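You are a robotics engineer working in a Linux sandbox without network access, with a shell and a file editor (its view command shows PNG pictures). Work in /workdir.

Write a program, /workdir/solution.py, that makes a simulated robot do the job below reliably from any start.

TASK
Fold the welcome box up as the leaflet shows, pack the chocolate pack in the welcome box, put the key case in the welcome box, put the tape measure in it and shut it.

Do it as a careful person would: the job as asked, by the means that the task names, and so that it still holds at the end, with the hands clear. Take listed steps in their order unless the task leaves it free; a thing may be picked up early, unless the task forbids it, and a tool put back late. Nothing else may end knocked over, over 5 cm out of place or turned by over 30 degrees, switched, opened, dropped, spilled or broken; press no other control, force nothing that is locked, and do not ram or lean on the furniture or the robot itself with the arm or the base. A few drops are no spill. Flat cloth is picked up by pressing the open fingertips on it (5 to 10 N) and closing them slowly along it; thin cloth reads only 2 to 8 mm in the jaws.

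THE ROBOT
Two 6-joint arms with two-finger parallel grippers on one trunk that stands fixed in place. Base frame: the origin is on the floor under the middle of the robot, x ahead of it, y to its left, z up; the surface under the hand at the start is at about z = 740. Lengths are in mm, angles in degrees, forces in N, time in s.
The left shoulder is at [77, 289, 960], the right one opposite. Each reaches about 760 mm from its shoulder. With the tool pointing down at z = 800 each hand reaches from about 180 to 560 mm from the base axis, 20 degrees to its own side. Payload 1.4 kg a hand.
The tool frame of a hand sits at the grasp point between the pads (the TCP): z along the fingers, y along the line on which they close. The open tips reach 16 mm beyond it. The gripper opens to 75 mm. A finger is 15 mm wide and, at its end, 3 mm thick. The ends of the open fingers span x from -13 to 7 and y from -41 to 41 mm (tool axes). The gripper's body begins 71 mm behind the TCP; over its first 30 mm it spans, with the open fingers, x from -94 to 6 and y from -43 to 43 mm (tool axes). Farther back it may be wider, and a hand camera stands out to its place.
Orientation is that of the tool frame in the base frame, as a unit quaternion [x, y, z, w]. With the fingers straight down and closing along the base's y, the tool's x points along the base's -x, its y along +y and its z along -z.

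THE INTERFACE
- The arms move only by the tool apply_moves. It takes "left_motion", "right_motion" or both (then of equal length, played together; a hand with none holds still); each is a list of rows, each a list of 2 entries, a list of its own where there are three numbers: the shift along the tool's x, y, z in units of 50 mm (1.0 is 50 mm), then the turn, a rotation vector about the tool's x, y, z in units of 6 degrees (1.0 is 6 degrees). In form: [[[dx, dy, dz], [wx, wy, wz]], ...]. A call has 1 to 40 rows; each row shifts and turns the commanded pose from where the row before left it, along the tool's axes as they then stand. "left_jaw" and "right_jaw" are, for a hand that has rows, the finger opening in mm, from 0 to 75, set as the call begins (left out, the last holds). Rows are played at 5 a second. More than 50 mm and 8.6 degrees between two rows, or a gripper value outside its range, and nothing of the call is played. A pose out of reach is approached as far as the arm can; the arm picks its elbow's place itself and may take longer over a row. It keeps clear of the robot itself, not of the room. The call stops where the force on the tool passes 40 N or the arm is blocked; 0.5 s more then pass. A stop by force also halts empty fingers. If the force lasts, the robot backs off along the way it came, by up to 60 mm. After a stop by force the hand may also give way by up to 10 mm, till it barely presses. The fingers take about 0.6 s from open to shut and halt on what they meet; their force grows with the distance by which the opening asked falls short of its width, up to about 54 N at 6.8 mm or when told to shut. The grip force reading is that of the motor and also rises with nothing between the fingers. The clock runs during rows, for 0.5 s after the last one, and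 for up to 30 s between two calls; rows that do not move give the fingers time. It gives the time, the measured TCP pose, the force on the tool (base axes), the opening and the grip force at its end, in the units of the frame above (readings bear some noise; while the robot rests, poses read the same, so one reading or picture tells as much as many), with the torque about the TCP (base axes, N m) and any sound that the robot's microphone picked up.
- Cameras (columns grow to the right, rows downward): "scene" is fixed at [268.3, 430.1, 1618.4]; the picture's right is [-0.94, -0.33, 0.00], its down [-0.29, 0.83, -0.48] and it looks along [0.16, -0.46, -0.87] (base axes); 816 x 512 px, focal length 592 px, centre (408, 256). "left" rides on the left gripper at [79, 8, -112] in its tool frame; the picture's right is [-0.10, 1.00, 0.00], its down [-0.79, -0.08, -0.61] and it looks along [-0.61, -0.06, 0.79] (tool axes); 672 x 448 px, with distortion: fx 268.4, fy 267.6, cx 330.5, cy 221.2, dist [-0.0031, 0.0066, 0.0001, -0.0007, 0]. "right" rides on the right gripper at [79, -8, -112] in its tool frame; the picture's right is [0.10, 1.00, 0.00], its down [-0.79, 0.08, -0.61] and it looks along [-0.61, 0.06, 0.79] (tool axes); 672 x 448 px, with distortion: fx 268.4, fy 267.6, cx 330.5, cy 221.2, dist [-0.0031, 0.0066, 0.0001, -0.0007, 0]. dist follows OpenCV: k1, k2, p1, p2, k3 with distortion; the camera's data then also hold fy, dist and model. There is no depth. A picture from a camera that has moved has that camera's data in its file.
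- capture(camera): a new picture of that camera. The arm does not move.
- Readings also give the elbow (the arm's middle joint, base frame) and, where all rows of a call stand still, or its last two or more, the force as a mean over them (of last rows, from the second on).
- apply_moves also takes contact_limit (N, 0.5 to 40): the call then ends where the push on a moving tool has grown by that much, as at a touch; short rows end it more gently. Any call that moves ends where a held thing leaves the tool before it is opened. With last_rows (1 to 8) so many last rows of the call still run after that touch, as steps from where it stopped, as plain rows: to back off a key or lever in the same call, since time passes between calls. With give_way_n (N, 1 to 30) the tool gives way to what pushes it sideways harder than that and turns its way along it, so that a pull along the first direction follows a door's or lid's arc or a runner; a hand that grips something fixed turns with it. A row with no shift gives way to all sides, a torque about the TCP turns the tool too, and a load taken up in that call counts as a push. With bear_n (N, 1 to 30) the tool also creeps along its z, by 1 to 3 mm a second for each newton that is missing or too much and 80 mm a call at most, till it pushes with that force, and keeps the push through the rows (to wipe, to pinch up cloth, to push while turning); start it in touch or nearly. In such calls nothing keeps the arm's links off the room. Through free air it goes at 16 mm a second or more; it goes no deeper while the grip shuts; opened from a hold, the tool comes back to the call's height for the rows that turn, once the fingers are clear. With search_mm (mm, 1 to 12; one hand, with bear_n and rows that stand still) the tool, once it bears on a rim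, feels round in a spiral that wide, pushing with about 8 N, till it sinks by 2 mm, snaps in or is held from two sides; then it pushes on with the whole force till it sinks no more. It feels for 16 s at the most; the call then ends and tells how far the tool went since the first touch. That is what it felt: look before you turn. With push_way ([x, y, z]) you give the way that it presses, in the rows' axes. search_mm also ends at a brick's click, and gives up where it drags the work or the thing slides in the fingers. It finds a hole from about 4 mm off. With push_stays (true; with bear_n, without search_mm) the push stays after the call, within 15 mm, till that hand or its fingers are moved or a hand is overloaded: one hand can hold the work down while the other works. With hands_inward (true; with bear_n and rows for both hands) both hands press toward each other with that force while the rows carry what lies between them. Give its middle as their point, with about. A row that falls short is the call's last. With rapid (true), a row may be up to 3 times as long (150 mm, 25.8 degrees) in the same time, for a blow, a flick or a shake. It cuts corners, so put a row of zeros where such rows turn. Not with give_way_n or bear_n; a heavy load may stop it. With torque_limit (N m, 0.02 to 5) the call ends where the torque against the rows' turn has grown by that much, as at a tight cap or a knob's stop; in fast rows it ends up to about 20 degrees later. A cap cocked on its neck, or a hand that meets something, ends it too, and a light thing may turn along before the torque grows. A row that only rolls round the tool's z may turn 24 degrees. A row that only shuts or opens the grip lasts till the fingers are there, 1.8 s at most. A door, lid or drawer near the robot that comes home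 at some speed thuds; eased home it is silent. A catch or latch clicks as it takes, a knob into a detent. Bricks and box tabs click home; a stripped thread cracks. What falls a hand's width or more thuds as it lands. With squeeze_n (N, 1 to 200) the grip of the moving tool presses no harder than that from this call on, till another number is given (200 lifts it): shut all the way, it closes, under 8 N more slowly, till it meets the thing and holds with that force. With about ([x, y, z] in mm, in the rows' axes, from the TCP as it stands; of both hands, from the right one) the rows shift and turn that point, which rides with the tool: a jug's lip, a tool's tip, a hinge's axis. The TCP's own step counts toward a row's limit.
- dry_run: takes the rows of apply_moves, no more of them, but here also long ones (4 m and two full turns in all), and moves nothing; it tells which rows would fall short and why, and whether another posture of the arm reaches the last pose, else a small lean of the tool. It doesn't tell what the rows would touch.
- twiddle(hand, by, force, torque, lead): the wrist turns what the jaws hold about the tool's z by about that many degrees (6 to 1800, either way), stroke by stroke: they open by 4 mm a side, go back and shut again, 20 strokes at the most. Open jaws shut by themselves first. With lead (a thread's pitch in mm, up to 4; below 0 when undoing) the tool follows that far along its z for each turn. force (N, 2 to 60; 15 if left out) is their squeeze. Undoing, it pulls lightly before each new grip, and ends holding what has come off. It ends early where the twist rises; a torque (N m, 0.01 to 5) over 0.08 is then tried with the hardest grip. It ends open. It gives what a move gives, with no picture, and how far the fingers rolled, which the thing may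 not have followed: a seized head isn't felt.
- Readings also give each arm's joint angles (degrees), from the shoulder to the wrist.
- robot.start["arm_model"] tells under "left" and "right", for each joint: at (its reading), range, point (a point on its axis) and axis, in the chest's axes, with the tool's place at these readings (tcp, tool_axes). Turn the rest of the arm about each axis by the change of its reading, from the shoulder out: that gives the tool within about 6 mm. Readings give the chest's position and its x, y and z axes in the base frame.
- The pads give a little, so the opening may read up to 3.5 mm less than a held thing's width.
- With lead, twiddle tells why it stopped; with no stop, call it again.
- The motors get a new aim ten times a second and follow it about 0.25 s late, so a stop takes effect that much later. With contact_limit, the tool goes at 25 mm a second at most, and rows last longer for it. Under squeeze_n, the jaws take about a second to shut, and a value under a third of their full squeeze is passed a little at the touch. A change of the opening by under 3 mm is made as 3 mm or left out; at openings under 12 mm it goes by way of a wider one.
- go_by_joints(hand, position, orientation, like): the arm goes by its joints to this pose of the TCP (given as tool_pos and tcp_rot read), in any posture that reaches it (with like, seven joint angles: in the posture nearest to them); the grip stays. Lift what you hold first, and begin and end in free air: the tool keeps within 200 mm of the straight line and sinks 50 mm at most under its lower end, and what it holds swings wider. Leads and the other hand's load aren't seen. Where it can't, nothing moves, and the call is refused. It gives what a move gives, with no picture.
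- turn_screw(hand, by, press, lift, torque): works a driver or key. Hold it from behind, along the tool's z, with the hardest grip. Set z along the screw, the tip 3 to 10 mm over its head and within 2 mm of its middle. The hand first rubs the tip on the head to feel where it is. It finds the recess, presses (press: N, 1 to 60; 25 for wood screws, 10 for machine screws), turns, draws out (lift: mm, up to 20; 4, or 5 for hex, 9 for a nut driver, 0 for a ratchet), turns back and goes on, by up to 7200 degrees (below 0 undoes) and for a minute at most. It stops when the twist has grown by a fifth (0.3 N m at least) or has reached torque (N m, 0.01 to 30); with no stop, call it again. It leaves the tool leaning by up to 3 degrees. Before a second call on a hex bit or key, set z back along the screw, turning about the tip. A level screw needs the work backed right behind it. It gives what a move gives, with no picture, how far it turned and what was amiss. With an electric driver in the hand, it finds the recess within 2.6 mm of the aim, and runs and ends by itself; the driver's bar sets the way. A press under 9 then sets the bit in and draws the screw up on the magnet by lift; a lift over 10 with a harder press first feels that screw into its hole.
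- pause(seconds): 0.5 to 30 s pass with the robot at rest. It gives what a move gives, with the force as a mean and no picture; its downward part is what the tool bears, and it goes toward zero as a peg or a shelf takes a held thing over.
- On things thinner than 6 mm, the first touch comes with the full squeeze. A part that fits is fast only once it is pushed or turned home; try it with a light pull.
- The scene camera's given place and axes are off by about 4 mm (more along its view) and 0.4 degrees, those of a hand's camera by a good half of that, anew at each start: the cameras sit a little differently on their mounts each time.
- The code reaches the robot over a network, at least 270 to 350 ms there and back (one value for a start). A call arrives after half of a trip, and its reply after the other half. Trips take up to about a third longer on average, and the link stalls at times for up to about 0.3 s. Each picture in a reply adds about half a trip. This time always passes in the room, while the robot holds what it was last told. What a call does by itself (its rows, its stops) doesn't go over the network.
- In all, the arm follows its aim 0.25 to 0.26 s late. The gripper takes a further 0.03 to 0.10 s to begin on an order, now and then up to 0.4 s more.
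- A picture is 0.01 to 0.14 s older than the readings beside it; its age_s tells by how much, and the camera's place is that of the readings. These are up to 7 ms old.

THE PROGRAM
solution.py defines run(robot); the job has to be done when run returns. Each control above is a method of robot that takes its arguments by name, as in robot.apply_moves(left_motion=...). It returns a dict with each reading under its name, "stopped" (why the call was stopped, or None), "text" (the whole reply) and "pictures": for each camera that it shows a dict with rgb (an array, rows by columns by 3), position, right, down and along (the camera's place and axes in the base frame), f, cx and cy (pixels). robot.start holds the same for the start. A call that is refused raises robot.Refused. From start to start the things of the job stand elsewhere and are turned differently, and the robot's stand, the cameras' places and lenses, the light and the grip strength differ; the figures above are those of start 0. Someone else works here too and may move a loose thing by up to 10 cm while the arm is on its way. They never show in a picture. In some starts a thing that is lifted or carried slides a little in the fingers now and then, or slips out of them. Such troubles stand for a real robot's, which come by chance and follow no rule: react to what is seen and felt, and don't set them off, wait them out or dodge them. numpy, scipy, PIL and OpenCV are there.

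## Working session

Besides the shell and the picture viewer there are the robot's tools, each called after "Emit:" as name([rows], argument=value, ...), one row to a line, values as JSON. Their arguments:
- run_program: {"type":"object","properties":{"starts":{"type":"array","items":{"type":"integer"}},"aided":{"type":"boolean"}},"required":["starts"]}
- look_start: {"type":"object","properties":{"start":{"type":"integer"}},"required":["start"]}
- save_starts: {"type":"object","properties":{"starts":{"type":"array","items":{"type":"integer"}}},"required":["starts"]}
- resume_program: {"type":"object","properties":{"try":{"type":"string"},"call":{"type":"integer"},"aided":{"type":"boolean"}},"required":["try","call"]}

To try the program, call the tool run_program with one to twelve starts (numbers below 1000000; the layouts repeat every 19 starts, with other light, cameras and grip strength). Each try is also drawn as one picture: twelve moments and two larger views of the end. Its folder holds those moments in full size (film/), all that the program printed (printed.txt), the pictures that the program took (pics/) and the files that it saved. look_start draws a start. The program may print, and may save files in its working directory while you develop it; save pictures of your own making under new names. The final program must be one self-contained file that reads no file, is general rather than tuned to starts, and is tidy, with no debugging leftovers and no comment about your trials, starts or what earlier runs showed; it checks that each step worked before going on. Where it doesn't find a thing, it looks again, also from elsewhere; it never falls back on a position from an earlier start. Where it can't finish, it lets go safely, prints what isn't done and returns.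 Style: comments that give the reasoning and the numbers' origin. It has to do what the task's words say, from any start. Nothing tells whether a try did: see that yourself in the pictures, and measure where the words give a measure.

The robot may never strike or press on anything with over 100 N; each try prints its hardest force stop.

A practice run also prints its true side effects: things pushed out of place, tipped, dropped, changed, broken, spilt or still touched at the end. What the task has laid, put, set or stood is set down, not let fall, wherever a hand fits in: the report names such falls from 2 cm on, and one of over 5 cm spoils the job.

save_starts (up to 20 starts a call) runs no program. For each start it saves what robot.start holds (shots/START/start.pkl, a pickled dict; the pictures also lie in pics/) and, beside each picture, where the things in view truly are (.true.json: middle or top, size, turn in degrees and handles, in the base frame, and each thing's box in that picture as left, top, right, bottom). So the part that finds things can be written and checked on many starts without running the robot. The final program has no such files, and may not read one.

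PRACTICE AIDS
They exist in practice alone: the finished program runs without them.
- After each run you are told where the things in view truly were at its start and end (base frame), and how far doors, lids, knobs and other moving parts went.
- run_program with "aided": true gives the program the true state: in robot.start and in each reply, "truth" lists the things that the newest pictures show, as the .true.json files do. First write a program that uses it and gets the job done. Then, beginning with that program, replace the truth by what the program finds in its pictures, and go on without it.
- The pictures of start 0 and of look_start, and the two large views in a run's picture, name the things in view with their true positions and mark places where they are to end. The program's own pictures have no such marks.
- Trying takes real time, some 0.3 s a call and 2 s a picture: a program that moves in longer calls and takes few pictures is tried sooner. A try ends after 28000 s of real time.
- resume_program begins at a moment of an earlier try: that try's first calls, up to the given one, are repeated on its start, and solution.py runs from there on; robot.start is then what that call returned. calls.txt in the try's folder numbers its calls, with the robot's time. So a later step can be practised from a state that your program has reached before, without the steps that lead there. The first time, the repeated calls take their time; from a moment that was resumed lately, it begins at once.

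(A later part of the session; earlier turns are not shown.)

```bash
cd /workdir; cat dev/p/10_geom.py dev/p/20_arm.py
```

```text
import re

import cv2
import numpy as np
from scipy import ndimage
from scipy.optimize import least_squares
from scipy.spatial.transform import Rotation

HANDS = ("left", "right")
SIDE = {"left": 1, "right": -1}
OTHER = {"left": "right", "right": "left"}
TABLE = 740.0   # height of the table; the calibration ties both arms to this plane
CARD = 2.7      # thickness of the card
TIP = np.array([-0.5, 0.0, 15.5])   # the middle of the shut fingertips' end, in the tool frame
UP = np.array([0.0, 0.0, 1.0])


class Snag(Exception):
    """A step went wrong; the hands back off, look and try again."""


class GiveUp(Exception):
    """A step could not be done in several tries."""


# ---------------------------------------------------------------- poses as 4 x 4 matrices

def pose(position=(0, 0, 0), rotation=None):
    T = np.eye(4)
    T[:3, 3] = position
    if rotation is not None:
        T[:3, :3] = rotation
    return T


def turn(vector):
    """The rotation matrix of a rotation vector in degrees."""
    v = np.radians(np.asarray(vector, float))
    angle = np.sqrt(v @ v)
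    if angle < 1e-12:
        return np.eye(3)
    x, y, z = v / angle
    K = np.array([[0, -z, y], [z, 0, -x], [-y, x, 0]])
    return np.eye(3) + np.sin(angle) * K + (1 - np.cos(angle)) * K @ K


def turn_of(R):
    """The rotation vector, in degrees, of a rotation matrix."""
    return np.degrees(cv2.Rodrigues(np.ascontiguousarray(R))[0].ravel()) if np.trace(R) < 2.9 else \
        np.degrees(np.array([R[2, 1] - R[1, 2], R[0, 2] - R[2, 0], R[1, 0] - R[0, 1]]) * (9 - np.trace(R)) / 12)


def inv(T):
    return pose(-T[:3, :3].T @ T[:3, 3], T[:3, :3].T)


def carry(T, points):
    return np.asarray(points, float) @ T[:3, :3].T + T[:3, 3]


def small(six):
    """A pose from three shifts and a rotation vector."""
    return pose(six[:3], turn(six[3:]))


def gap(A, B):
    """B as seen from A, as three shifts and a rotation vector."""
    D = inv(A) @ B
    return np.r_[D[:3, 3], turn_of(D[:3, :3])]


def between(A, B, t):
    return A @ small(t * gap(A, B))


def unit(v):
    v = np.asarray(v, float)
    return v / np.linalg.norm(v)


def sind(angle):
    return np.sin(np.radians(angle))


def cosd(angle):
    return np.cos(np.radians(angle))


DOWN = np.diag([-1.0, 1.0, -1.0])


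def attitude(yaw=0.0, pitch=0.0, roll=0.0):
    """A hand that faces `yaw`, its fingers swung from straight down by `pitch` to its front and `roll` to its left."""
    return turn([0, 0, yaw]) @ turn([roll, 0, 0]) @ turn([0, -pitch, 0]) @ DOWN


# ---------------------------------------------------------------- the arms and their hidden errors

JOINTS = [0, 1, 3, 4, 5, 6]     # the third of the seven listed joints is a fixed dummy
# What a joint lags behind its aim through friction (degrees), as measured in free moves.
JOINT_LAG = np.array([0.08, 0.40, 0.40, 0.28, 0.24, 0.22])
# How far a joint gives per N m (degrees); the readings' torque against the lag shows 80 and 10 N m per radian.
JOINT_GIVE = np.degrees(1 / np.array([80, 80, 80, 10, 10, 10]))
# Spread of an arm's hidden errors: joint zeros, mount of the arm, mount of the hand, sag per N m.
ARM_SPREAD = np.r_[[1.2, 2.5, 2.5, 2.5, 1.5, 2.5], [5] * 3, [0.7] * 3, [2] * 3, [0.5] * 3, [0.01, 0.15, 0.2, 0.6, 0.6, 0.6]]
ARM_STATES = len(ARM_SPREAD)


class Arm:
    """Kinematics of one arm. `errors` turn what the motors read into where the hand truly is."""

    def __init__(self, model, chest):
        self.zero = np.array(model["at"])[JOINTS]
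        self.limits = np.array(model["range"])[JOINTS]
        self.points = carry(chest, np.array(model["point"])[JOINTS])
        self.axes = np.array([unit(chest[:3, :3] @ a) for a in np.array(model["axis"])[JOINTS]])
        self.tool = chest @ pose(model["tcp"], Rotation.from_matrix(np.array(model["tool_axes"]).T).as_matrix())

    def forward(self, q):
        """The tool's pose and each joint's point and axis."""
        R, t, points, axes = np.eye(3), np.zeros(3), [], []
        for point, axis, angle in zip(self.points, self.axes, q - self.zero):
            points.append(R @ point + t)
            axes.append(R @ axis)
            step = turn(axis * angle)
            t, R = t + R @ (point - step @ point), R @ step
        return pose(t, R) @ self.tool, np.array(points), np.array(axes)

    def inverse(self, T, q):
        """Joint angles for a pose, starting from q, and their distance from the nearest stop (below 0: out of reach)."""
        q = np.array(q, float)
        for _ in range(40):
            now, points, axes = self.forward(q)
            miss = np.r_[T[:3, 3] - now[:3, 3], 200 * np.radians(turn_of(T[:3, :3] @ now[:3, :3].T))]
            if miss @ miss < 4e-4:
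                return q, min((q - self.limits[:, 0]).min(), (self.limits[:, 1] - q).min())
            J = np.vstack([np.cross(axes, now[:3, 3] - points).T, 200 * axes.T])
            step = np.degrees(np.linalg.solve(J.T @ J + 4 * np.eye(6), J.T @ miss))
            q += step * min(1, 20 / abs(step).max())
            q[5] = (q[5] + 180) % 360 - 180
        return q, -99.0

    def giving(self, q):
        """How far the command must lead each joint (degrees) per newton that the fingertips push along x, y and z."""
        T, points, axes = self.forward(q)
        return JOINT_GIVE[:, None] * np.cross(axes, carry(T, TIP) - points) / 1000

    def weight(self, q):
        """Rough torque of the arm's own weight at each joint (N m), from guessed link masses."""
        T, p, axes = self.forward(q)
        masses = np.array([0, 1.4, 1.0, 0.45, 0.4, 0.7])
        middles = np.array([p[0], (p[1] + p[2]) / 2, (p[2] + p[3]) / 2, p[4], p[5], 0.8 * p[5] + 0.2 * T[:3, 3]])
        levers = np.array([masses[i:] @ (middles[i:] - p[i]) for i in range(6)])
        return (np.cross(levers, [0, 0, -9.81e-3]) * axes).sum(1)

    def mount(self, errors):
        return pose(self.points[0]) @ small(errors[6:12]) @ pose(-self.points[0])

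    def true_pose(self, q, errors, weight=None):
        weight = self.weight(q) if weight is None else weight
        return self.mount(errors) @ self.forward(q + errors[:6] + errors[18:] * weight)[0] @ small(errors[12:18])

    def aim(self, T, q, errors):
        """The motor angles that truly bring the hand to T, and their distance from the stops."""
        bent, reach = self.inverse(inv(self.mount(errors)) @ T @ inv(small(errors[12:18])), q + errors[:6])
        q = bent - errors[:6]
        q = q - errors[18:] * self.weight(q)
        return q, -99.0 if reach == -99.0 else min((q - self.limits[:, 0]).min(), (self.limits[:, 1] - q).min())


class Belief:
    """A Kalman filter over both arms' hidden errors, the scene camera's error and the box's place."""

    PART = {"left": slice(0, ARM_STATES), "right": slice(ARM_STATES, 2 * ARM_STATES),
            "scene": slice(2 * ARM_STATES, 2 * ARM_STATES + 6), "box": slice(2 * ARM_STATES + 6, 2 * ARM_STATES + 9)}

    def __init__(self):
        spread = np.r_[ARM_SPREAD, ARM_SPREAD, [4, 4, 6, 0.4, 0.4, 0.4], [30, 30, 10]]
        self.mean = np.zeros(len(spread))
        self.cov = np.diag(spread ** 2)

    def box(self, mean=None):
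        """The box's frame: origin on the table under the middle of its floor, x to its back wall, y to its left."""
        x, y, yaw = (self.mean if mean is None else mean)[self.PART["box"]]
        return pose([x, y, TABLE], turn([0, 0, yaw]))

    def box_moved(self, shift, angle, to=None):
        """Forget the box's place by so many mm and degrees; `to` is where it is thought to be now."""
        part = self.PART["box"]
        self.cov[part, part] += np.diag([shift, shift, angle]) ** 2.0
        if to is not None:
            self.mean[part] = to

    def box_seen(self, place, cov):
        part = self.PART["box"]
        self.cov[part, :], self.cov[:, part] = 0, 0
        self.mean[part], self.cov[part, part] = place, cov

    def linear(self, predict, parts):
        """A predicted pose and how it changes with the states of the named parts."""
        T = predict(self.mean)
        H = np.zeros((6, len(self.mean)))
        for part in parts:
            for i in range(self.PART[part].start, self.PART[part].stop):
                nudged = self.mean.copy()
                nudged[i] += 0.05
                H[:, i] = gap(T, predict(nudged)) / 0.05
        return T, H

    def learn(self, H, prior, change, posterior):
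        """Take over a fit that moved a predicted pose by `change` and shrank its covariance to `posterior`."""
        gain = self.cov @ H.T @ np.linalg.inv(prior)
        self.mean = self.mean + gain @ change
        self.cov = self.cov - gain @ (prior - posterior) @ gain.T
        self.cov = (self.cov + self.cov.T) / 2
```

```bash
cd /workdir; cat dev/p/30_blank.py dev/p/40_vision.py dev/p/45_fingers.py
```

```text
# ---------------------------------------------------------------- the box's panels

# Each panel of the blank: its parent, a point and the direction of its crease (turning about it folds the panel up),
# and its outline, all in the box's frame with the blank flat. Measured from rectified pictures and fitted to 0.3 mm.
# An outline point marked True begins a cut edge that shows against the table.
def _left_panels():
    return {
        "front ear": ("front", (0, 100), (1, 0), [(-62.5, 100, False), (-62.5, 154.7, True), (-110, 154.7, True),
                                                  (-122.7, 131, True), (-125.9, 100, False)]),
        "back ear": ("back", (0, 100), (1, 0), [(125.9, 100, True), (122.7, 131, True), (110, 154.7, True),
                                                (62.5, 154.7, False), (62.5, 100, False)]),
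        "outer": ("floor", (0, 103), (1, 0), [(60, 103, False), (60, 157, True), (60, 172.5, False), (-60, 172.5, True),
                                              (-60, 157, False), (-60, 103, False)]),
        "top": ("outer", (0, 172.5), (1, 0), [(56, 172.5, False), (56, 179.2, False), (-56, 179.2, False),
                                              (-56, 172.5, False)]),
        "inner": ("top", (0, 179.2), (1, 0), [(55.6, 179.2, True), (53, 245.5, True), (42, 245.5, False), (20, 245.5, True),
                                              (-20, 245.5, False), (-42, 245.5, True), (-53, 245.5, True),
                                              (-55.6, 179.2, False)]),
        "wing": ("lid", (0, 92.5), (1, 0), [(235.3, 92.5, True), (214.4, 152.1, True), (177.4, 152.1, True),
                                            (166, 143.4, True), (155, 134.6, True), (140.2, 119, True), (132.5, 104, False),
                                            (131, 92.5, False)]),
    }


PANELS = {
    "floor": (None, None, None, [(59.3, -103, False), (59.3, 103, False), (-59.3, 103, False), (-59.3, -103, False)]),
    "front": ("floor", (-59.3, 0), (0, 1), [(-59.3, -100, False), (-59.3, 100, False), (-127.5, 100, True), (-127.5, 11, False),
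                                            (-118, 5, False), (-118, -5, False), (-127.5, -11, True), (-127.5, -100, False)]),
    "back": ("floor", (59.3, 0), (0, -1), [(127.8, -100, False), (127.8, 100, False), (59.3, 100, False), (59.3, -100, False)]),
    "lid": ("back", (127.8, 0), (0, -1), [(241.5, -92.5, False), (241.5, 92.5, False), (127.8, 92.5, False),
                                          (127.8, -92.5, False)]),
    "tuck": ("lid", (241.5, 0), (0, -1), [(241.5, -87.6, True), (282.4, -87.6, True), (291, -86, True), (298, -81.4, True),
                                          (302.7, -74.4, True), (304.5, -66, True), (304.5, 66, True), (302.7, 74.4, True),
                                          (298, 81.4, True), (291, 86, True), (282.4, 87.6, True), (241.5, 87.6, False)]),
}
for _name, (_parent, _point, _axis, _line) in _left_panels().items():
    _own = _parent in ("outer", "top")
    PANELS["left " + _name] = ("left " * _own + _parent, _point, _axis, _line)
    # Mirrored and run through backwards, so that every outline goes anticlockwise.
    PANELS["right " + _name] = ("right " * _own + _parent, (0, -_point[1]), (-1, 0),
                                [(x, -y, _line[i - 1][2]) for i, (x, y, _) in reversed(list(enumerate(_line)))])
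CREASES = [name for name in PANELS if name != "floor"]
HALF_DEPTH, HALF_WIDTH, WALL = 59.3, 103.0, 68.5     # from the floor's middle to its creases; the walls' height
LID, TUCK = 113.7, 63.0                              # from crease to crease or end
SIDE_FLAP = 142.5                                    # outer wall, top and inner wall together


def panel_poses(angles):
    """Where each panel lies in the box's frame when the creases stand at `angles` (degrees, 0 if not named)."""
    poses = {}
    for name, (parent, point, axis, _) in PANELS.items():
        if parent is None:
            poses[name] = np.eye(4)
        else:
            hinge = np.array([*point, CARD / 2])
            R = turn(np.array([*axis, 0.0]) * angles.get(name, 0.0))
            poses[name] = poses[parent] @ pose(hinge - R @ hinge, R)
    return poses


def edge_points(names, step=5.0, every=False):
    """Points on the panels' cut edges (on all edges with `every`), the outward direction at each and its panel."""
    points, outward, owners = [], [], []
    for name in names:
        line = PANELS[name][3]
        for a, b in zip(line, line[1:] + line[:1]):
            if a[2] or every:
                along = np.array([b[0] - a[0], b[1] - a[1], 0.0])
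                count = max(1, int(np.linalg.norm(along) / step))
                for t in (np.arange(count) + 0.5) / count:
                    points.append(np.array([a[0], a[1], CARD]) + t * along)
                    outward.append(unit([along[1], -along[0], 0]))
                    owners.append(name)
    return np.array(points), np.array(outward), np.array(owners)


# ---------------------------------------------------------------- pictures

# The hand cameras' nominal mounts in the tool frame (shift and rotation vector, from the pictures' data).
CAMERA_MOUNT = {"left": small([79.3, 7.9, -112.7, -28.43, -31.38, 91.74]),
                "right": small([79.6, -7.7, -111.9, -30.55, -27.76, 81.08])}
# Straight stretches of an open finger's outline as its own camera sees it (tool frame; mean fit over 38 pictures).
FINGER_OUTLINE = [((5.2, 40.5, 15.8), (5.2, 45.4, -10.6)), ((5.2, 45.2, -10.6), (5.2, 60.6, -47.2)),
                  ((-9.2, 37.5, 11.8), (-32.1, 37.5, -22.2)), ((5.2, 38.0, 15.1), (5.2, 40.0, 15.1))]


class Picture:
    """A picture with its lens. Points go in and out in the camera's frame (x right, y down, z along)."""

    def __init__(self, name, data):
        self.name = name
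        self.rgb = cv2.GaussianBlur(np.asarray(data["rgb"], np.float32), (0, 0), 0.7)
        axes = Rotation.from_matrix(np.c_[data["right"], data["down"], data["along"]]).as_matrix()
        self.given = pose(data["position"], axes)
        self.focal = np.array([data["f"], data.get("fy", data["f"])])
        self.centre = np.array([data["cx"], data["cy"]]) - 0.5     # to the middles of the pixels
        self.lens = data.get("dist", [0] * 5)
        self.bright = self.rgb.sum(2) + 30
        self.tint = self.rgb[..., 2] - self.rgb[..., 0]            # blue less red: high on the card, low on the table
        self.blue = self.tint / self.bright

    def _distort(self, xy):
        k1, k2, p1, p2, _ = self.lens
        x, y = xy[..., 0], xy[..., 1]
        r2 = np.minimum(x * x + y * y, 4)
        radial = 1 + k1 * r2 + k2 * r2 * r2
        return np.stack([x * radial + 2 * p1 * x * y + p2 * (r2 + 2 * x * x),
                         y * radial + p1 * (r2 + 2 * y * y) + 2 * p2 * x * y], -1)

    def pixels(self, points):
        return self.centre + self.focal * self._distort(points[..., :2] / np.maximum(points[..., 2:], 1e-3))

    def rays(self, pixels):
        seen = (np.asarray(pixels, float) - self.centre) / self.focal
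        xy = seen
        for _ in range(4):
            xy = xy + seen - self._distort(xy)
        return np.concatenate([xy, np.ones_like(xy[..., :1])], -1)

    def sample(self, layer, pixels):
        pixels = np.clip(pixels, -9, 9999).astype(np.float32)
        return cv2.remap(layer, pixels[..., 0], pixels[..., 1], cv2.INTER_LINEAR, borderValue=(np.nan,) * 3)

    def from_above(self, camera, layer, height, xs, ys):
        """A layer of the picture drawn on the level plane at `height`, one row for each x and one column for each y."""
        grid = np.stack(np.broadcast_arrays(xs[:, None], ys[None, :], height), -1)
        return self.sample(layer, self.pixels(carry(inv(camera), grid)))


def find_card_edges(picture, at, across, reach):
    """Along each line through `at`, the offset in pixels of the sharpest step from blue card to table, or NaN."""
    offsets = np.arange(-reach - 4, reach + 4.1, 0.5)
    lines = at[:, None] + offsets[None, :, None] * across[:, None]
    tint, blue, bright = (picture.sample(layer, lines) for layer in (picture.tint, picture.blue, picture.bright))
    fits = (blue[:, 2:-14] > 0.12) & (blue[:, 16:] < 0.03) & (bright[:, 16:] > 1.1 * bright[:, 2:-14])
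    step = np.nan_to_num(np.where(fits, tint[:, 7:-9] - tint[:, 9:-7], 0))
    best, rows = step.argmax(1), np.arange(len(step))
    k = np.clip(best, 1, step.shape[1] - 2)
    before, peak, after = step[rows, k - 1], step[rows, k], step[rows, k + 1]
    fine = np.clip((before - after) / (2 * (before - 2 * peak + after) - 1e-9), -0.5, 0.5)
    return np.where((peak > 5) & (best == k), offsets[8:-8][k] + 0.5 * fine, np.nan)


def fit_flat_edges(picture, predicted, prior, points, outward):
    """Fit the camera's pose in the box's frame to edge points of the card.

    Gives the change from the predicted pose, its covariance and the number of points that fit."""
    whiten = np.linalg.inv(np.linalg.cholesky(prior))
    along = np.cross([0, 0, 1], outward)
    change, cov = np.zeros(6), prior

    def pixels(change, places):
        return picture.pixels(carry(inv(predicted @ small(change)), places))

    doubt = np.sqrt(np.diag(prior)[:3].max()) + 5 * np.sqrt(np.diag(prior)[3:].max())
    for reach in [r for r in (45, 25, 12) if r < 4 * doubt + 9] + [6, 3, 3]:
        at = pixels(change, points)
        tangent = pixels(change, points + along) - at
        across = tangent[:, ::-1] * [1, -1] / (np.linalg.norm(tangent, axis=1, keepdims=True) + 1e-9)
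        across *= np.sign(((pixels(change, points + outward) - at) * across).sum(1))[:, None]
        found = find_card_edges(picture, at, across, reach)
        good = np.isfinite(found)
        if good.sum() < 12:
            return np.zeros(6), prior, 0
        goal = (at * across).sum(1)[good] + found[good]

        def misses(change):
            return (pixels(change, points[good]) * across[good]).sum(1) - goal

        # Iteratively reweighted least squares; neighbouring points err alike, so each counts as 1.2 px of noise.
        for _ in range(5):
            miss = misses(change)
            J = np.stack([misses(change + 0.01 * e) - miss for e in np.eye(6)], 1) / 0.01
            weight = 1 / (1 + (miss / max(0.5, reach / 4, 1.5 * np.median(abs(miss)))) ** 2) / max(1.2, reach / 3) ** 2
            cov = np.linalg.inv(J.T @ (weight[:, None] * J) + whiten.T @ whiten)
            change = change - cov @ (J.T @ (weight * miss) + whiten.T @ whiten @ change)
    return change, cov, int((abs(misses(change)) < 1.0).sum())


def find_blank(picture, camera):
    """The flat blank's place (x, y, yaw) in a scene picture, by matching its shape at every turn, and the match's worth."""
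    cell = 4.0
    xs, ys = np.arange(-250, 1100, cell), np.arange(-800, 800, cell)
    blue = picture.from_above(camera, picture.blue, TABLE + CARD, xs, ys)
    bright = picture.from_above(camera, picture.bright, TABLE + CARD, xs, ys)
    # Card counts for, bare table against; the grey arms and what is out of view say nothing.
    evidence = np.where(blue > 0.15, 1.0, np.where((blue < -0.025) & (bright > 150), -1.0, 0.0)).astype(np.float32)
    half = 86
    best = (-np.inf, None)
    for yaw in range(-180, 180, 3):
        shape = np.zeros((2 * half + 1,) * 2, np.uint8)
        for _, _, _, line in PANELS.values():
            corners = np.array([p[:2] for p in line]) @ turn([0, 0, yaw])[:2, :2].T
            cv2.fillPoly(shape, [np.round(corners[:, ::-1] / cell + half).astype(np.int32)], 1)
        rim = cv2.dilate(shape, np.ones((9, 9))) - shape
        score = cv2.matchTemplate(evidence, shape.astype(np.float32) - rim, cv2.TM_CCORR) / shape.sum()
        row, column = np.unravel_index(score.argmax(), score.shape)
        if score[row, column] > best[0]:
            best = (score[row, column], np.array([xs[row + half], ys[column + half], yaw], float))
    return best[1], best[0]


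def fit_fingers(picture):
    """How far a hand's camera sits from its nominal mount, from the outline of its open fingers; None if unclear."""
    mount = CAMERA_MOUNT[picture.name]
    ends = np.array([np.array([a, b]) * [1, side, 1] for a, b in FINGER_OUTLINE for side in (1, -1)])
    shares = np.linspace(0.15, 0.85, 8)[:, None, None]
    points = (ends[:, 0] + shares * (ends[:, 1] - ends[:, 0])).reshape(-1, 3)
    ahead = (ends[:, 0] + (shares + 0.05) * (ends[:, 1] - ends[:, 0])).reshape(-1, 3)

    def pixels(shift, places=points):
        return picture.pixels(carry(inv(pose(shift) @ mount), places))

    tangent = pixels(np.zeros(3), ahead) - pixels(np.zeros(3))
    across = tangent[:, ::-1] * [1, -1] / np.linalg.norm(tangent, axis=1, keepdims=True)
    offsets = np.arange(-32, 32.1, 0.25)
    colours = picture.sample(picture.rgb, pixels(np.zeros(3))[:, None] + offsets[None, :, None] * across[:, None])
    sharp = np.linalg.norm(np.gradient(colours, axis=1), axis=2)
    sharp /= sharp.max(1, keepdims=True) + 2
    # Search the mount's tolerance for the shift that lays the most outline on sharp edges: coarse, then fine.
    shift, rows = np.zeros(3), np.arange(len(points))
    for step in (1.0, 0.25, 0.06):
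        grid = np.stack(np.meshgrid(*[np.arange(-7, 8) * step] * 3), -1).reshape(-1, 3)
        base = ((pixels(shift) - pixels(np.zeros(3))) * across).sum(1)
        J = np.stack([((pixels(shift + e) - pixels(shift)) * across).sum(1) for e in np.eye(3)])
        index = np.clip(np.round((base + grid @ J + 32) * 4).astype(int), 0, len(offsets) - 1)
        score = ndimage.gaussian_filter1d(sharp, 4 * step + 1, axis=1)[rows, index].mean(1)
        shift = shift + grid[score.argmax()]
    return shift if score.max() > 0.45 else None
```

```bash
cd /workdir; cat dev/p/47_fit.py dev/p/48_things.py
```

```text
# ---------------------------------------------------------------- fitting the half folded box to pictures

def _panel_map():
    """The flat blank drawn at 1 mm a cell, each panel with its number."""
    labels = np.full((640, 640), -1, np.int8)
    for number, (*_, line) in enumerate(PANELS.values()):
        cv2.fillPoly(labels, [np.round(np.array([p[1::-1] for p in line]) + 320).astype(np.int32)], number)
    return labels


PANEL_MAP = _panel_map()
PANEL_CORNERS = [np.array([[*p[:2], CARD / 2] for p in line]) for *_, line in PANELS.values()]
RIM, RIM_OUTWARD, RIM_NAME = edge_points(PANELS, 7, True)
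RIM[:, 2] = CARD / 2


def _beyond(point, panel):
    """The panel on the other side of an edge point; at a cut edge, its own."""
    for name, (parent, hinge, axis, _) in PANELS.items():
        if parent and panel in (name, parent) and abs((point[:2] - hinge) @ axis[::-1]) < 0.1:
            return parent if panel == name else name
    return panel


RIM_PANEL = np.array([list(PANELS).index(name) for name in RIM_NAME])
RIM_BEYOND = np.array([list(PANELS).index(_beyond(*pair)) for pair in zip(RIM, RIM_NAME)])
RIM_CUT = RIM_PANEL == RIM_BEYOND


def first_hit(frames, rays):
    """How far along each ray from the camera the nearest panel lies, in units of the ray; `frames` are the panels' poses."""
    eyes = -np.einsum("pij,pi->pj", frames[:, :3, :3], frames[:, :3, 3])[:, None]
    rays = rays @ frames[:, :3, :3]
    t = (CARD / 2 - eyes[..., 2]) / (rays[..., 2] + 1e-9)
    cells = np.clip(eyes[..., :2] + t[..., None] * rays[..., :2] + 320.5, 0, 639).astype(int)
    return np.where((PANEL_MAP[cells[..., 0], cells[..., 1]] == np.arange(len(frames))[:, None]) & (t > 0), t, np.inf).min(0)


class View:
    """One picture of the box. Card is blue on both faces and tan where it is cut, so blueness drops across the
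    box's outline and dips along every cut edge that faces the camera."""

    def __init__(self, picture, camera, mount=None):
        self.picture, self.camera = picture, camera
        hidden = np.zeros(picture.blue.shape, np.uint8)
        if mount is not None:
            # The camera's own open fingers and the plate that bears them.
            fingers = [[(x, side * y, z) for z, x0, y1 in ((16, -8, 41), (-11, -27, 46), (-47, -54, 61), (-66, -68, 63))
                        for x in (x0, 5.5) for y in (37, y1)] for side in (1, -1)]
            for part in fingers + [[(x, y, z) for x in (-96, 7) for y in (-66, 66) for z in (-101, -62)]]:
                cv2.fillConvexPoly(hidden, cv2.convexHull(picture.pixels(carry(inv(mount), part)).astype(np.int32)), 1)
        self.clear = 1.0 - cv2.dilate(hidden, np.ones((9, 9))).astype(np.float32)
        self.card = (np.clip((picture.blue - 0.14) / 0.06, -1, 1) * self.clear)[::2, ::2]

    def cover(self, frames):
        """Blue less other pixels under the box's outline."""
        shape = np.zeros(self.card.shape, np.uint8)
        for frame, corners in zip(frames, PANEL_CORNERS):
            cv2.fillPoly(shape, [np.clip(4 * self.picture.pixels(carry(frame, corners)), -3e4, 3e4).astype(np.int32)], 1, shift=3)
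        return 4 * self.card[shape > 0].sum()

    def edges(self, frames, reach, wanted):
        """The `wanted` edge points that should show: panel, place on it, pixel, direction across, evidence at each offset."""
        picture, F = self.picture, frames[RIM_PANEL]
        points, outward, normal = (np.einsum("nij,nj->ni", F[:, :3, :3], v) for v in (RIM, RIM_OUTWARD, np.tile(UP, (len(RIM), 1))))
        points += F[:, :3, 3]
        at, sight = picture.pixels(points), points / np.linalg.norm(points, axis=1, keepdims=True)
        tangent = picture.pixels(points + np.cross(normal, outward)) - at
        across = tangent[:, ::-1] * [1, -1] / (np.linalg.norm(tangent, axis=1, keepdims=True) + 1e-9)
        across *= np.sign(((picture.pixels(points + outward) - at) * across).sum(1))[:, None]
        shown = wanted & (picture.sample(self.clear, at[:, None])[:, 0] > 0.5) & (first_hit(frames, points - 2 * sight) > 1)
        outline = np.isinf(first_hit(frames, picture.rays(at + 3 * across)))
        facing = RIM_CUT & ((outward * sight).sum(1) < -0.3)
        # Where a panel is seen edge on, its cut edge covers the outline.
        shown &= (abs((normal * sight).sum(1)) > 0.1) & (abs((frames[RIM_BEYOND, :3, 2] * sight).sum(1)) > 0.1)
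        use = np.flatnonzero(shown & (outline | facing) & (np.linalg.norm(tangent, axis=1) * points[:, 2] > 0.3 * picture.focal[0]))
        # On the outline the blue ends at the edge of the face that is seen; a crease bulges by about a millimetre.
        local = RIM - outline[:, None] * (CARD / 2 * np.sign((normal * sight).sum(1))[:, None] * UP - ~RIM_CUT[:, None] * RIM_OUTWARD)
        at = picture.pixels(np.einsum("nij,nj->ni", F[use, :3, :3], local[use]) + F[use, :3, 3])
        lines = at[:, None] + np.arange(-reach - 2.5, reach + 2.6, 0.5)[:, None] * across[use, None]
        if not len(use):
            return use, local[use], at, at, np.zeros((0, 4 * reach + 1))
        blue, tint = (np.nan_to_num(picture.sample(layer, lines)) for layer in (picture.blue, picture.tint))
        step = np.minimum(blue[:, :-10] - np.maximum(blue[:, 10:], 0), 0.2) / 0.2 * (blue[:, 10:] < 0.16) \
            * np.clip((tint[:, 4:-6] - tint[:, 6:-4]) / (tint[:, :-10] - tint[:, 10:] + 6).clip(6) / 0.4, 0, 2)
        dip = (np.minimum(blue[:, :-10], blue[:, 10:]) - blue[:, 5:-5]) / 0.12
        evidence = np.where(outline[use, None], step, dip) * (blue[:, :-10] > 0.14)
        return RIM_PANEL[use], local[use], at, across[use], np.maximum(evidence, 0)


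# The angles that each kind of crease can have come to rest at.
CREASE_RANGE = {"front": (-6, 102), "back": (-6, 102), "lid": (-42, 96), "tuck": (-24, 102), "ear": (-36, 120),
                "outer": (0, 96), "inner": (-12, 108), "wing": (-18, 108)}


class BoxFit:
    """The box's place and crease angles that best explain some views.

    The state is x, y and yaw, the creases, and six small errors for each view's camera. `fixed` names creases that
    cannot move, `covered` panels that lie between others."""

    def __init__(self, views, place, angles, place_spread, fixed, covered):
        self.views, self.free = views, [name for name in CREASES if name not in fixed]
        self.wanted = ~np.isin(RIM_NAME, covered)
        for hand in HANDS:
            for wall, u in (("front", -61), ("back", 61)):
                if angles[f"{hand} {wall} ear"] < 40:       # the slit between an ear and a side wall is too narrow to show
                    self.wanted &= (abs(RIM[:, 0] - u) > 2) | (abs(RIM[:, 1] - 128 * SIDE[hand]) > 28)
        self.expected = np.r_[place, [angles[name] for name in CREASES], np.zeros(6 * len(views))]
        self.spread = np.r_[place_spread, [0.3 if name in fixed else 8 for name in CREASES], np.tile([1.0] * 3 + [0.2] * 3, len(views))]
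        self.state = self.expected.copy()

    def angles(self, state):
        return dict(zip(CREASES, state[3:]))

    def frames(self, state):
        poses = box_at(state[:3]) @ np.array(list(panel_poses(self.angles(state)).values()))
        return [inv(view.camera @ small(error)) @ poses for view, error in zip(self.views, state[3 + len(CREASES):].reshape(-1, 6))]

    def worth(self, state, reach):
        """A log likelihood of sorts; with no `reach` (pixels) from the outline's area alone."""
        total = -2 * np.log1p(((state - self.expected) / self.spread) ** 2 / 3).sum()
        for view, frames in zip(self.views, self.frames(state)):
            total += view.cover(frames) / 40
            if reach:
                evidence = view.edges(frames, reach, self.wanted)[4]
                total += (np.minimum(evidence, 1) * (1 - 0.5 * np.linspace(-1, 1, evidence.shape[1]) ** 2)).max(1).sum() - 0.35 * len(evidence)
        return total

    def choose(self, states, reach):
        states = [self.state, *states]
        self.state = states[np.argmax([self.worth(state, reach) for state in states])]

    def climb(self):
        """Pattern search for the box's place on the outline's area."""
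        steps = np.eye(3, len(self.state)) * [[1], [1], [0.5]]
        for size in (12, 6, 3):
            for _ in range(12):
                before = self.state
                self.choose([before + sign * size * step for step in steps for sign in (1, -1)], 0)
                if self.state is before:
                    break

    def cast_about(self):
        """Look for the box's place far from where it was expected."""
        grid = np.stack(np.meshgrid([-70, -35, 0, 35, 70], [-70, -35, 0, 35, 70], np.arange(-90, 91, 15)), -1).reshape(-1, 3)
        self.choose(self.state + grid @ np.eye(3, len(self.state)), 0)
        self.climb()

    def with_creases(self, angles):
        state = self.state.copy()
        for name, angle in angles.items():
            state[3 + CREASES.index(name)] = angle
            if name.endswith("inner"):      # the narrow top between the two side walls cannot be told from the inner one
                state[2 + CREASES.index(name)] = angle
        return state

    def sweep(self, name):
        """Try a crease at every angle: first together with the one that it carries, by area; then alone, by its edges."""
        def values(name, step):
            low, high = CREASE_RANGE[name.split()[-1]]
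            return np.arange(low, high + 1, step)

        child = {"back": "lid", "lid": "tuck"}.get(name, name.replace("outer", "inner"))
        if child != name and child in self.free:
            self.choose([self.with_creases({name: a, child: b}) for a in values(name, 8) for b in values(child, 12)], 0)
        self.choose([self.with_creases({name: a}) for a in values(name, 6)], 4)

    def refine(self, reaches):
        """Gauss-Newton on the edge points. Notes the share of them that fit, and whether any panel's mostly do not."""
        for reach in reaches:
            found = []
            for view, frames in zip(self.views, self.frames(self.state)):
                panels, local, at, across, evidence = view.edges(frames, reach, self.wanted)
                offsets = np.linspace(-reach, reach, evidence.shape[1])
                near = (evidence * (1 - 0.5 * (offsets / reach) ** 2)).argmax(1)
                peak = evidence * (abs(offsets - offsets[near, None]) < 1.1)
                offset = (peak ** 2 @ offsets) / ((peak ** 2).sum(1) + 1e-9)
                found.append((panels, local, across, (at * across).sum(1) + offset, peak.max(1) > 0.4))
            good = np.concatenate([f[4] for f in found])

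            def misses(state):
                return np.concatenate([
                    (view.picture.pixels(np.einsum("nij,nj->ni", F[panels, :3, :3], local) + F[panels, :3, 3]) * across).sum(1) - goal
                    for view, F, (panels, local, across, goal, _) in zip(self.views, self.frames(state), found)])[good]

            miss = misses(self.state)
            J = np.stack([misses(self.state + 0.01 * e) - miss for e in np.eye(len(self.state))], 1) / 0.01
            change = np.zeros(len(self.state))
            for _ in range(5):
                weight = 1 / (1 + ((miss + J @ change) / (reach / 4)) ** 2) / max(1, reach / 3) ** 2
                off = self.state + change - self.expected
                pull = 1 / (self.spread ** 2 + off ** 2 / 3)
                self.cov = np.linalg.inv(J.T @ (weight[:, None] * J) + np.diag(pull))
                change -= self.cov @ (J.T @ (weight * (miss + J @ change)) + pull * off)
            self.state = self.state + change
        good[good] = abs(miss + J @ change) < 1.2
        panels = np.concatenate([f[0] for f in found])
        shown, fitting = (np.bincount(p, minlength=len(PANELS)) for p in (panels, panels[good]))
        self.share = good.sum() / max(len(good), 150)
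        self.table = {n: (int(a), int(b)) for n, a, b in zip(PANELS, fitting, shown) if a < 0.75 * b}  # dev
        self.sound = self.share > 0.85 and (fitting >= 0.6 * shown - 2).all()

    def solve(self, earlier):
        """Fit from the expected state; if that leaves doubt, search from there and from the `earlier` angles."""
        self.climb()
        self.refine([10, 6, 4, 3, 3])
        results = [self.state]
        for angles, wide in ((self.angles(self.expected), False), (earlier, False), (self.angles(self.expected), True), (earlier, True)):
            if self.sound or wide and self.share > 0.7:
                break
            self.state = np.r_[self.expected[:3], [angles[name] for name in CREASES], self.expected[3 + len(CREASES):]]
            self.cast_about() if wide else self.climb()
            for _ in range(2):
                for name in self.free:
                    if not name.endswith("top"):
                        self.sweep(name)
                self.climb()
                self.refine([10, 6, 4, 3])
                results.append(self.state)
                if self.sound:
                    break
            self.choose(results, 3)
            self.refine([3])


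# ---------------------------------------------------------------- seeing the things to be packed

# Length, width and the squeeze that holds each without harm (N), in the order in which they are packed.
ITEMS = {"chocolate pack": (110, 50, 8), "key case": (95, 48, 14), "tape measure": (52, 52, 14)}
THICKNESS = 16.0
# Red, brown and yellow as hues (degrees) in a picture balanced so that the table is grey. Glare leaves a hue as it is.
HUES = {"chocolate pack": (-22, 13), "key case": (15, 54), "tape measure": (58, 100)}


def item_corners(name, place, heights=(0,)):
    length, width = ITEMS[name][:2]
    outline = np.array([[1, 1], [-1, 1], [-1, -1], [1, -1]]) * [length / 2, width / 2]
    if length == width:     # the tape measure's corners are round
        outline = np.array([corner * cut for corner in outline for cut in ((1, 0.68), (0.68, 1))])
    return carry(box_at(place), [[x, y, z] for z in heights for x, y in outline])


def item_evidence(picture, camera, name):
    """1 where a pixel has the thing's colour, -1 where it is bare table, 0 where it is dark or blue and could hide it."""
    ground = picture.from_above(camera, picture.rgb, TABLE, np.arange(280, 680, 6.0), np.arange(-600, 600, 6.0)).reshape(-1, 3)
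    ground = ground[(ground[:, 0] > ground[:, 2] + 8) & (ground[:, 0] > 70)]
    table = np.median(ground, 0) if len(ground) > 20 else np.array([165.0, 150, 125])
    r, g, b = np.moveaxis(picture.rgb / table, 2, 0)
    hue, chroma = np.degrees(np.arctan2(g - b, r - g)), np.hypot(r - g, g - b) / (r + 0.15)
    low, high = HUES[name]
    return np.where((hue > low) & (hue < high) & (chroma > 0.125), 1.0, -1.0 * ((r > 0.45) & (picture.blue < 0.1))).astype(np.float32)


def silhouette(picture, camera, corners, shape, corner=(0, 0), scale=1):
    """The convex outline of some points as a mask that begins at the pixel `corner`."""
    mask = np.zeros(shape, np.uint8)
    pixels = (picture.pixels(carry(inv(camera), corners)) - corner + 0.5) * scale - 0.5
    cv2.fillConvexPoly(mask, cv2.convexHull(np.clip(8 * pixels, -1e5, 1e5).astype(np.int32)), 1, shift=3)
    return mask > 0


def locate_item(picture, camera, name):
    """A thing's place on the table and how well its outline fits there (1 at best), or None and 0."""
    evidence = item_evidence(picture, camera, name)
    count, labels, stats, middles = cv2.connectedComponentsWithStats(cv2.morphologyEx((evidence > 0).astype(np.uint8), cv2.MORPH_OPEN, np.ones((3, 3))))
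    best = (None, 0.0)
    for blob in range(1, count):
        ray = camera[:3, :3] @ picture.rays(middles[blob])
        middle = camera[:3, 3] + ray * (TABLE + THICKNESS / 2 - camera[2, 3]) / min(ray[2], -0.05)
        if not (150 < middle[0] < 850 and abs(middle[1]) < 750):
            continue
        pixels = picture.pixels(carry(inv(camera), item_corners(name, [*middle[:2], 0], (0, THICKNESS))))
        area = cv2.contourArea(cv2.convexHull(pixels.astype(np.float32)))
        if not 0.3 * area < stats[blob, cv2.CC_STAT_AREA] < 2.2 * area:
            continue
        # Work on a window round the blob, enlarged so that small outlines are drawn finely enough.
        half, scale = int(np.ptp(pixels, axis=0).max()) + 4, int(np.clip(np.sqrt(9000 / area), 1, 4))
        corner = np.round(middles[blob]).astype(int) - half
        window = np.pad(evidence, half + 1)[corner[1] + half + 1:, corner[0] + half + 1:][:2 * half, :2 * half]
        window = cv2.resize(window, None, fx=scale, fy=scale)

        def outline(place):
            return silhouette(picture, camera, item_corners(name, place, (0, THICKNESS)), window.shape, corner, scale)

        def worth(place):
            # Print on the thing looks like table, so table counts against it only half.
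            inside = window[outline(place)]
            return inside.clip(0).sum() + 0.5 * inside.clip(None, 0).sum()

        place = max((np.array([*middle[:2], yaw]) for yaw in range(0, 180, 15)), key=worth)
        for step in (8, 8, 8, 4, 4, 4, 2, 2, 1, 1, 0.5):
            place = max([place] + [place + sign * step * e for e in np.eye(3) for sign in (1, -1)], key=worth)
        mask = outline(place)
        rim = (cv2.dilate(mask.astype(np.uint8), np.ones((2 * int(half * scale / 8) + 1,) * 2)) > 0) & ~mask
        fit = (window[mask].clip(0).sum() - window[rim].clip(0).sum()) / max(mask.sum(), 1)
        if fit > best[1]:
            best = (place, fit)
    return best
```

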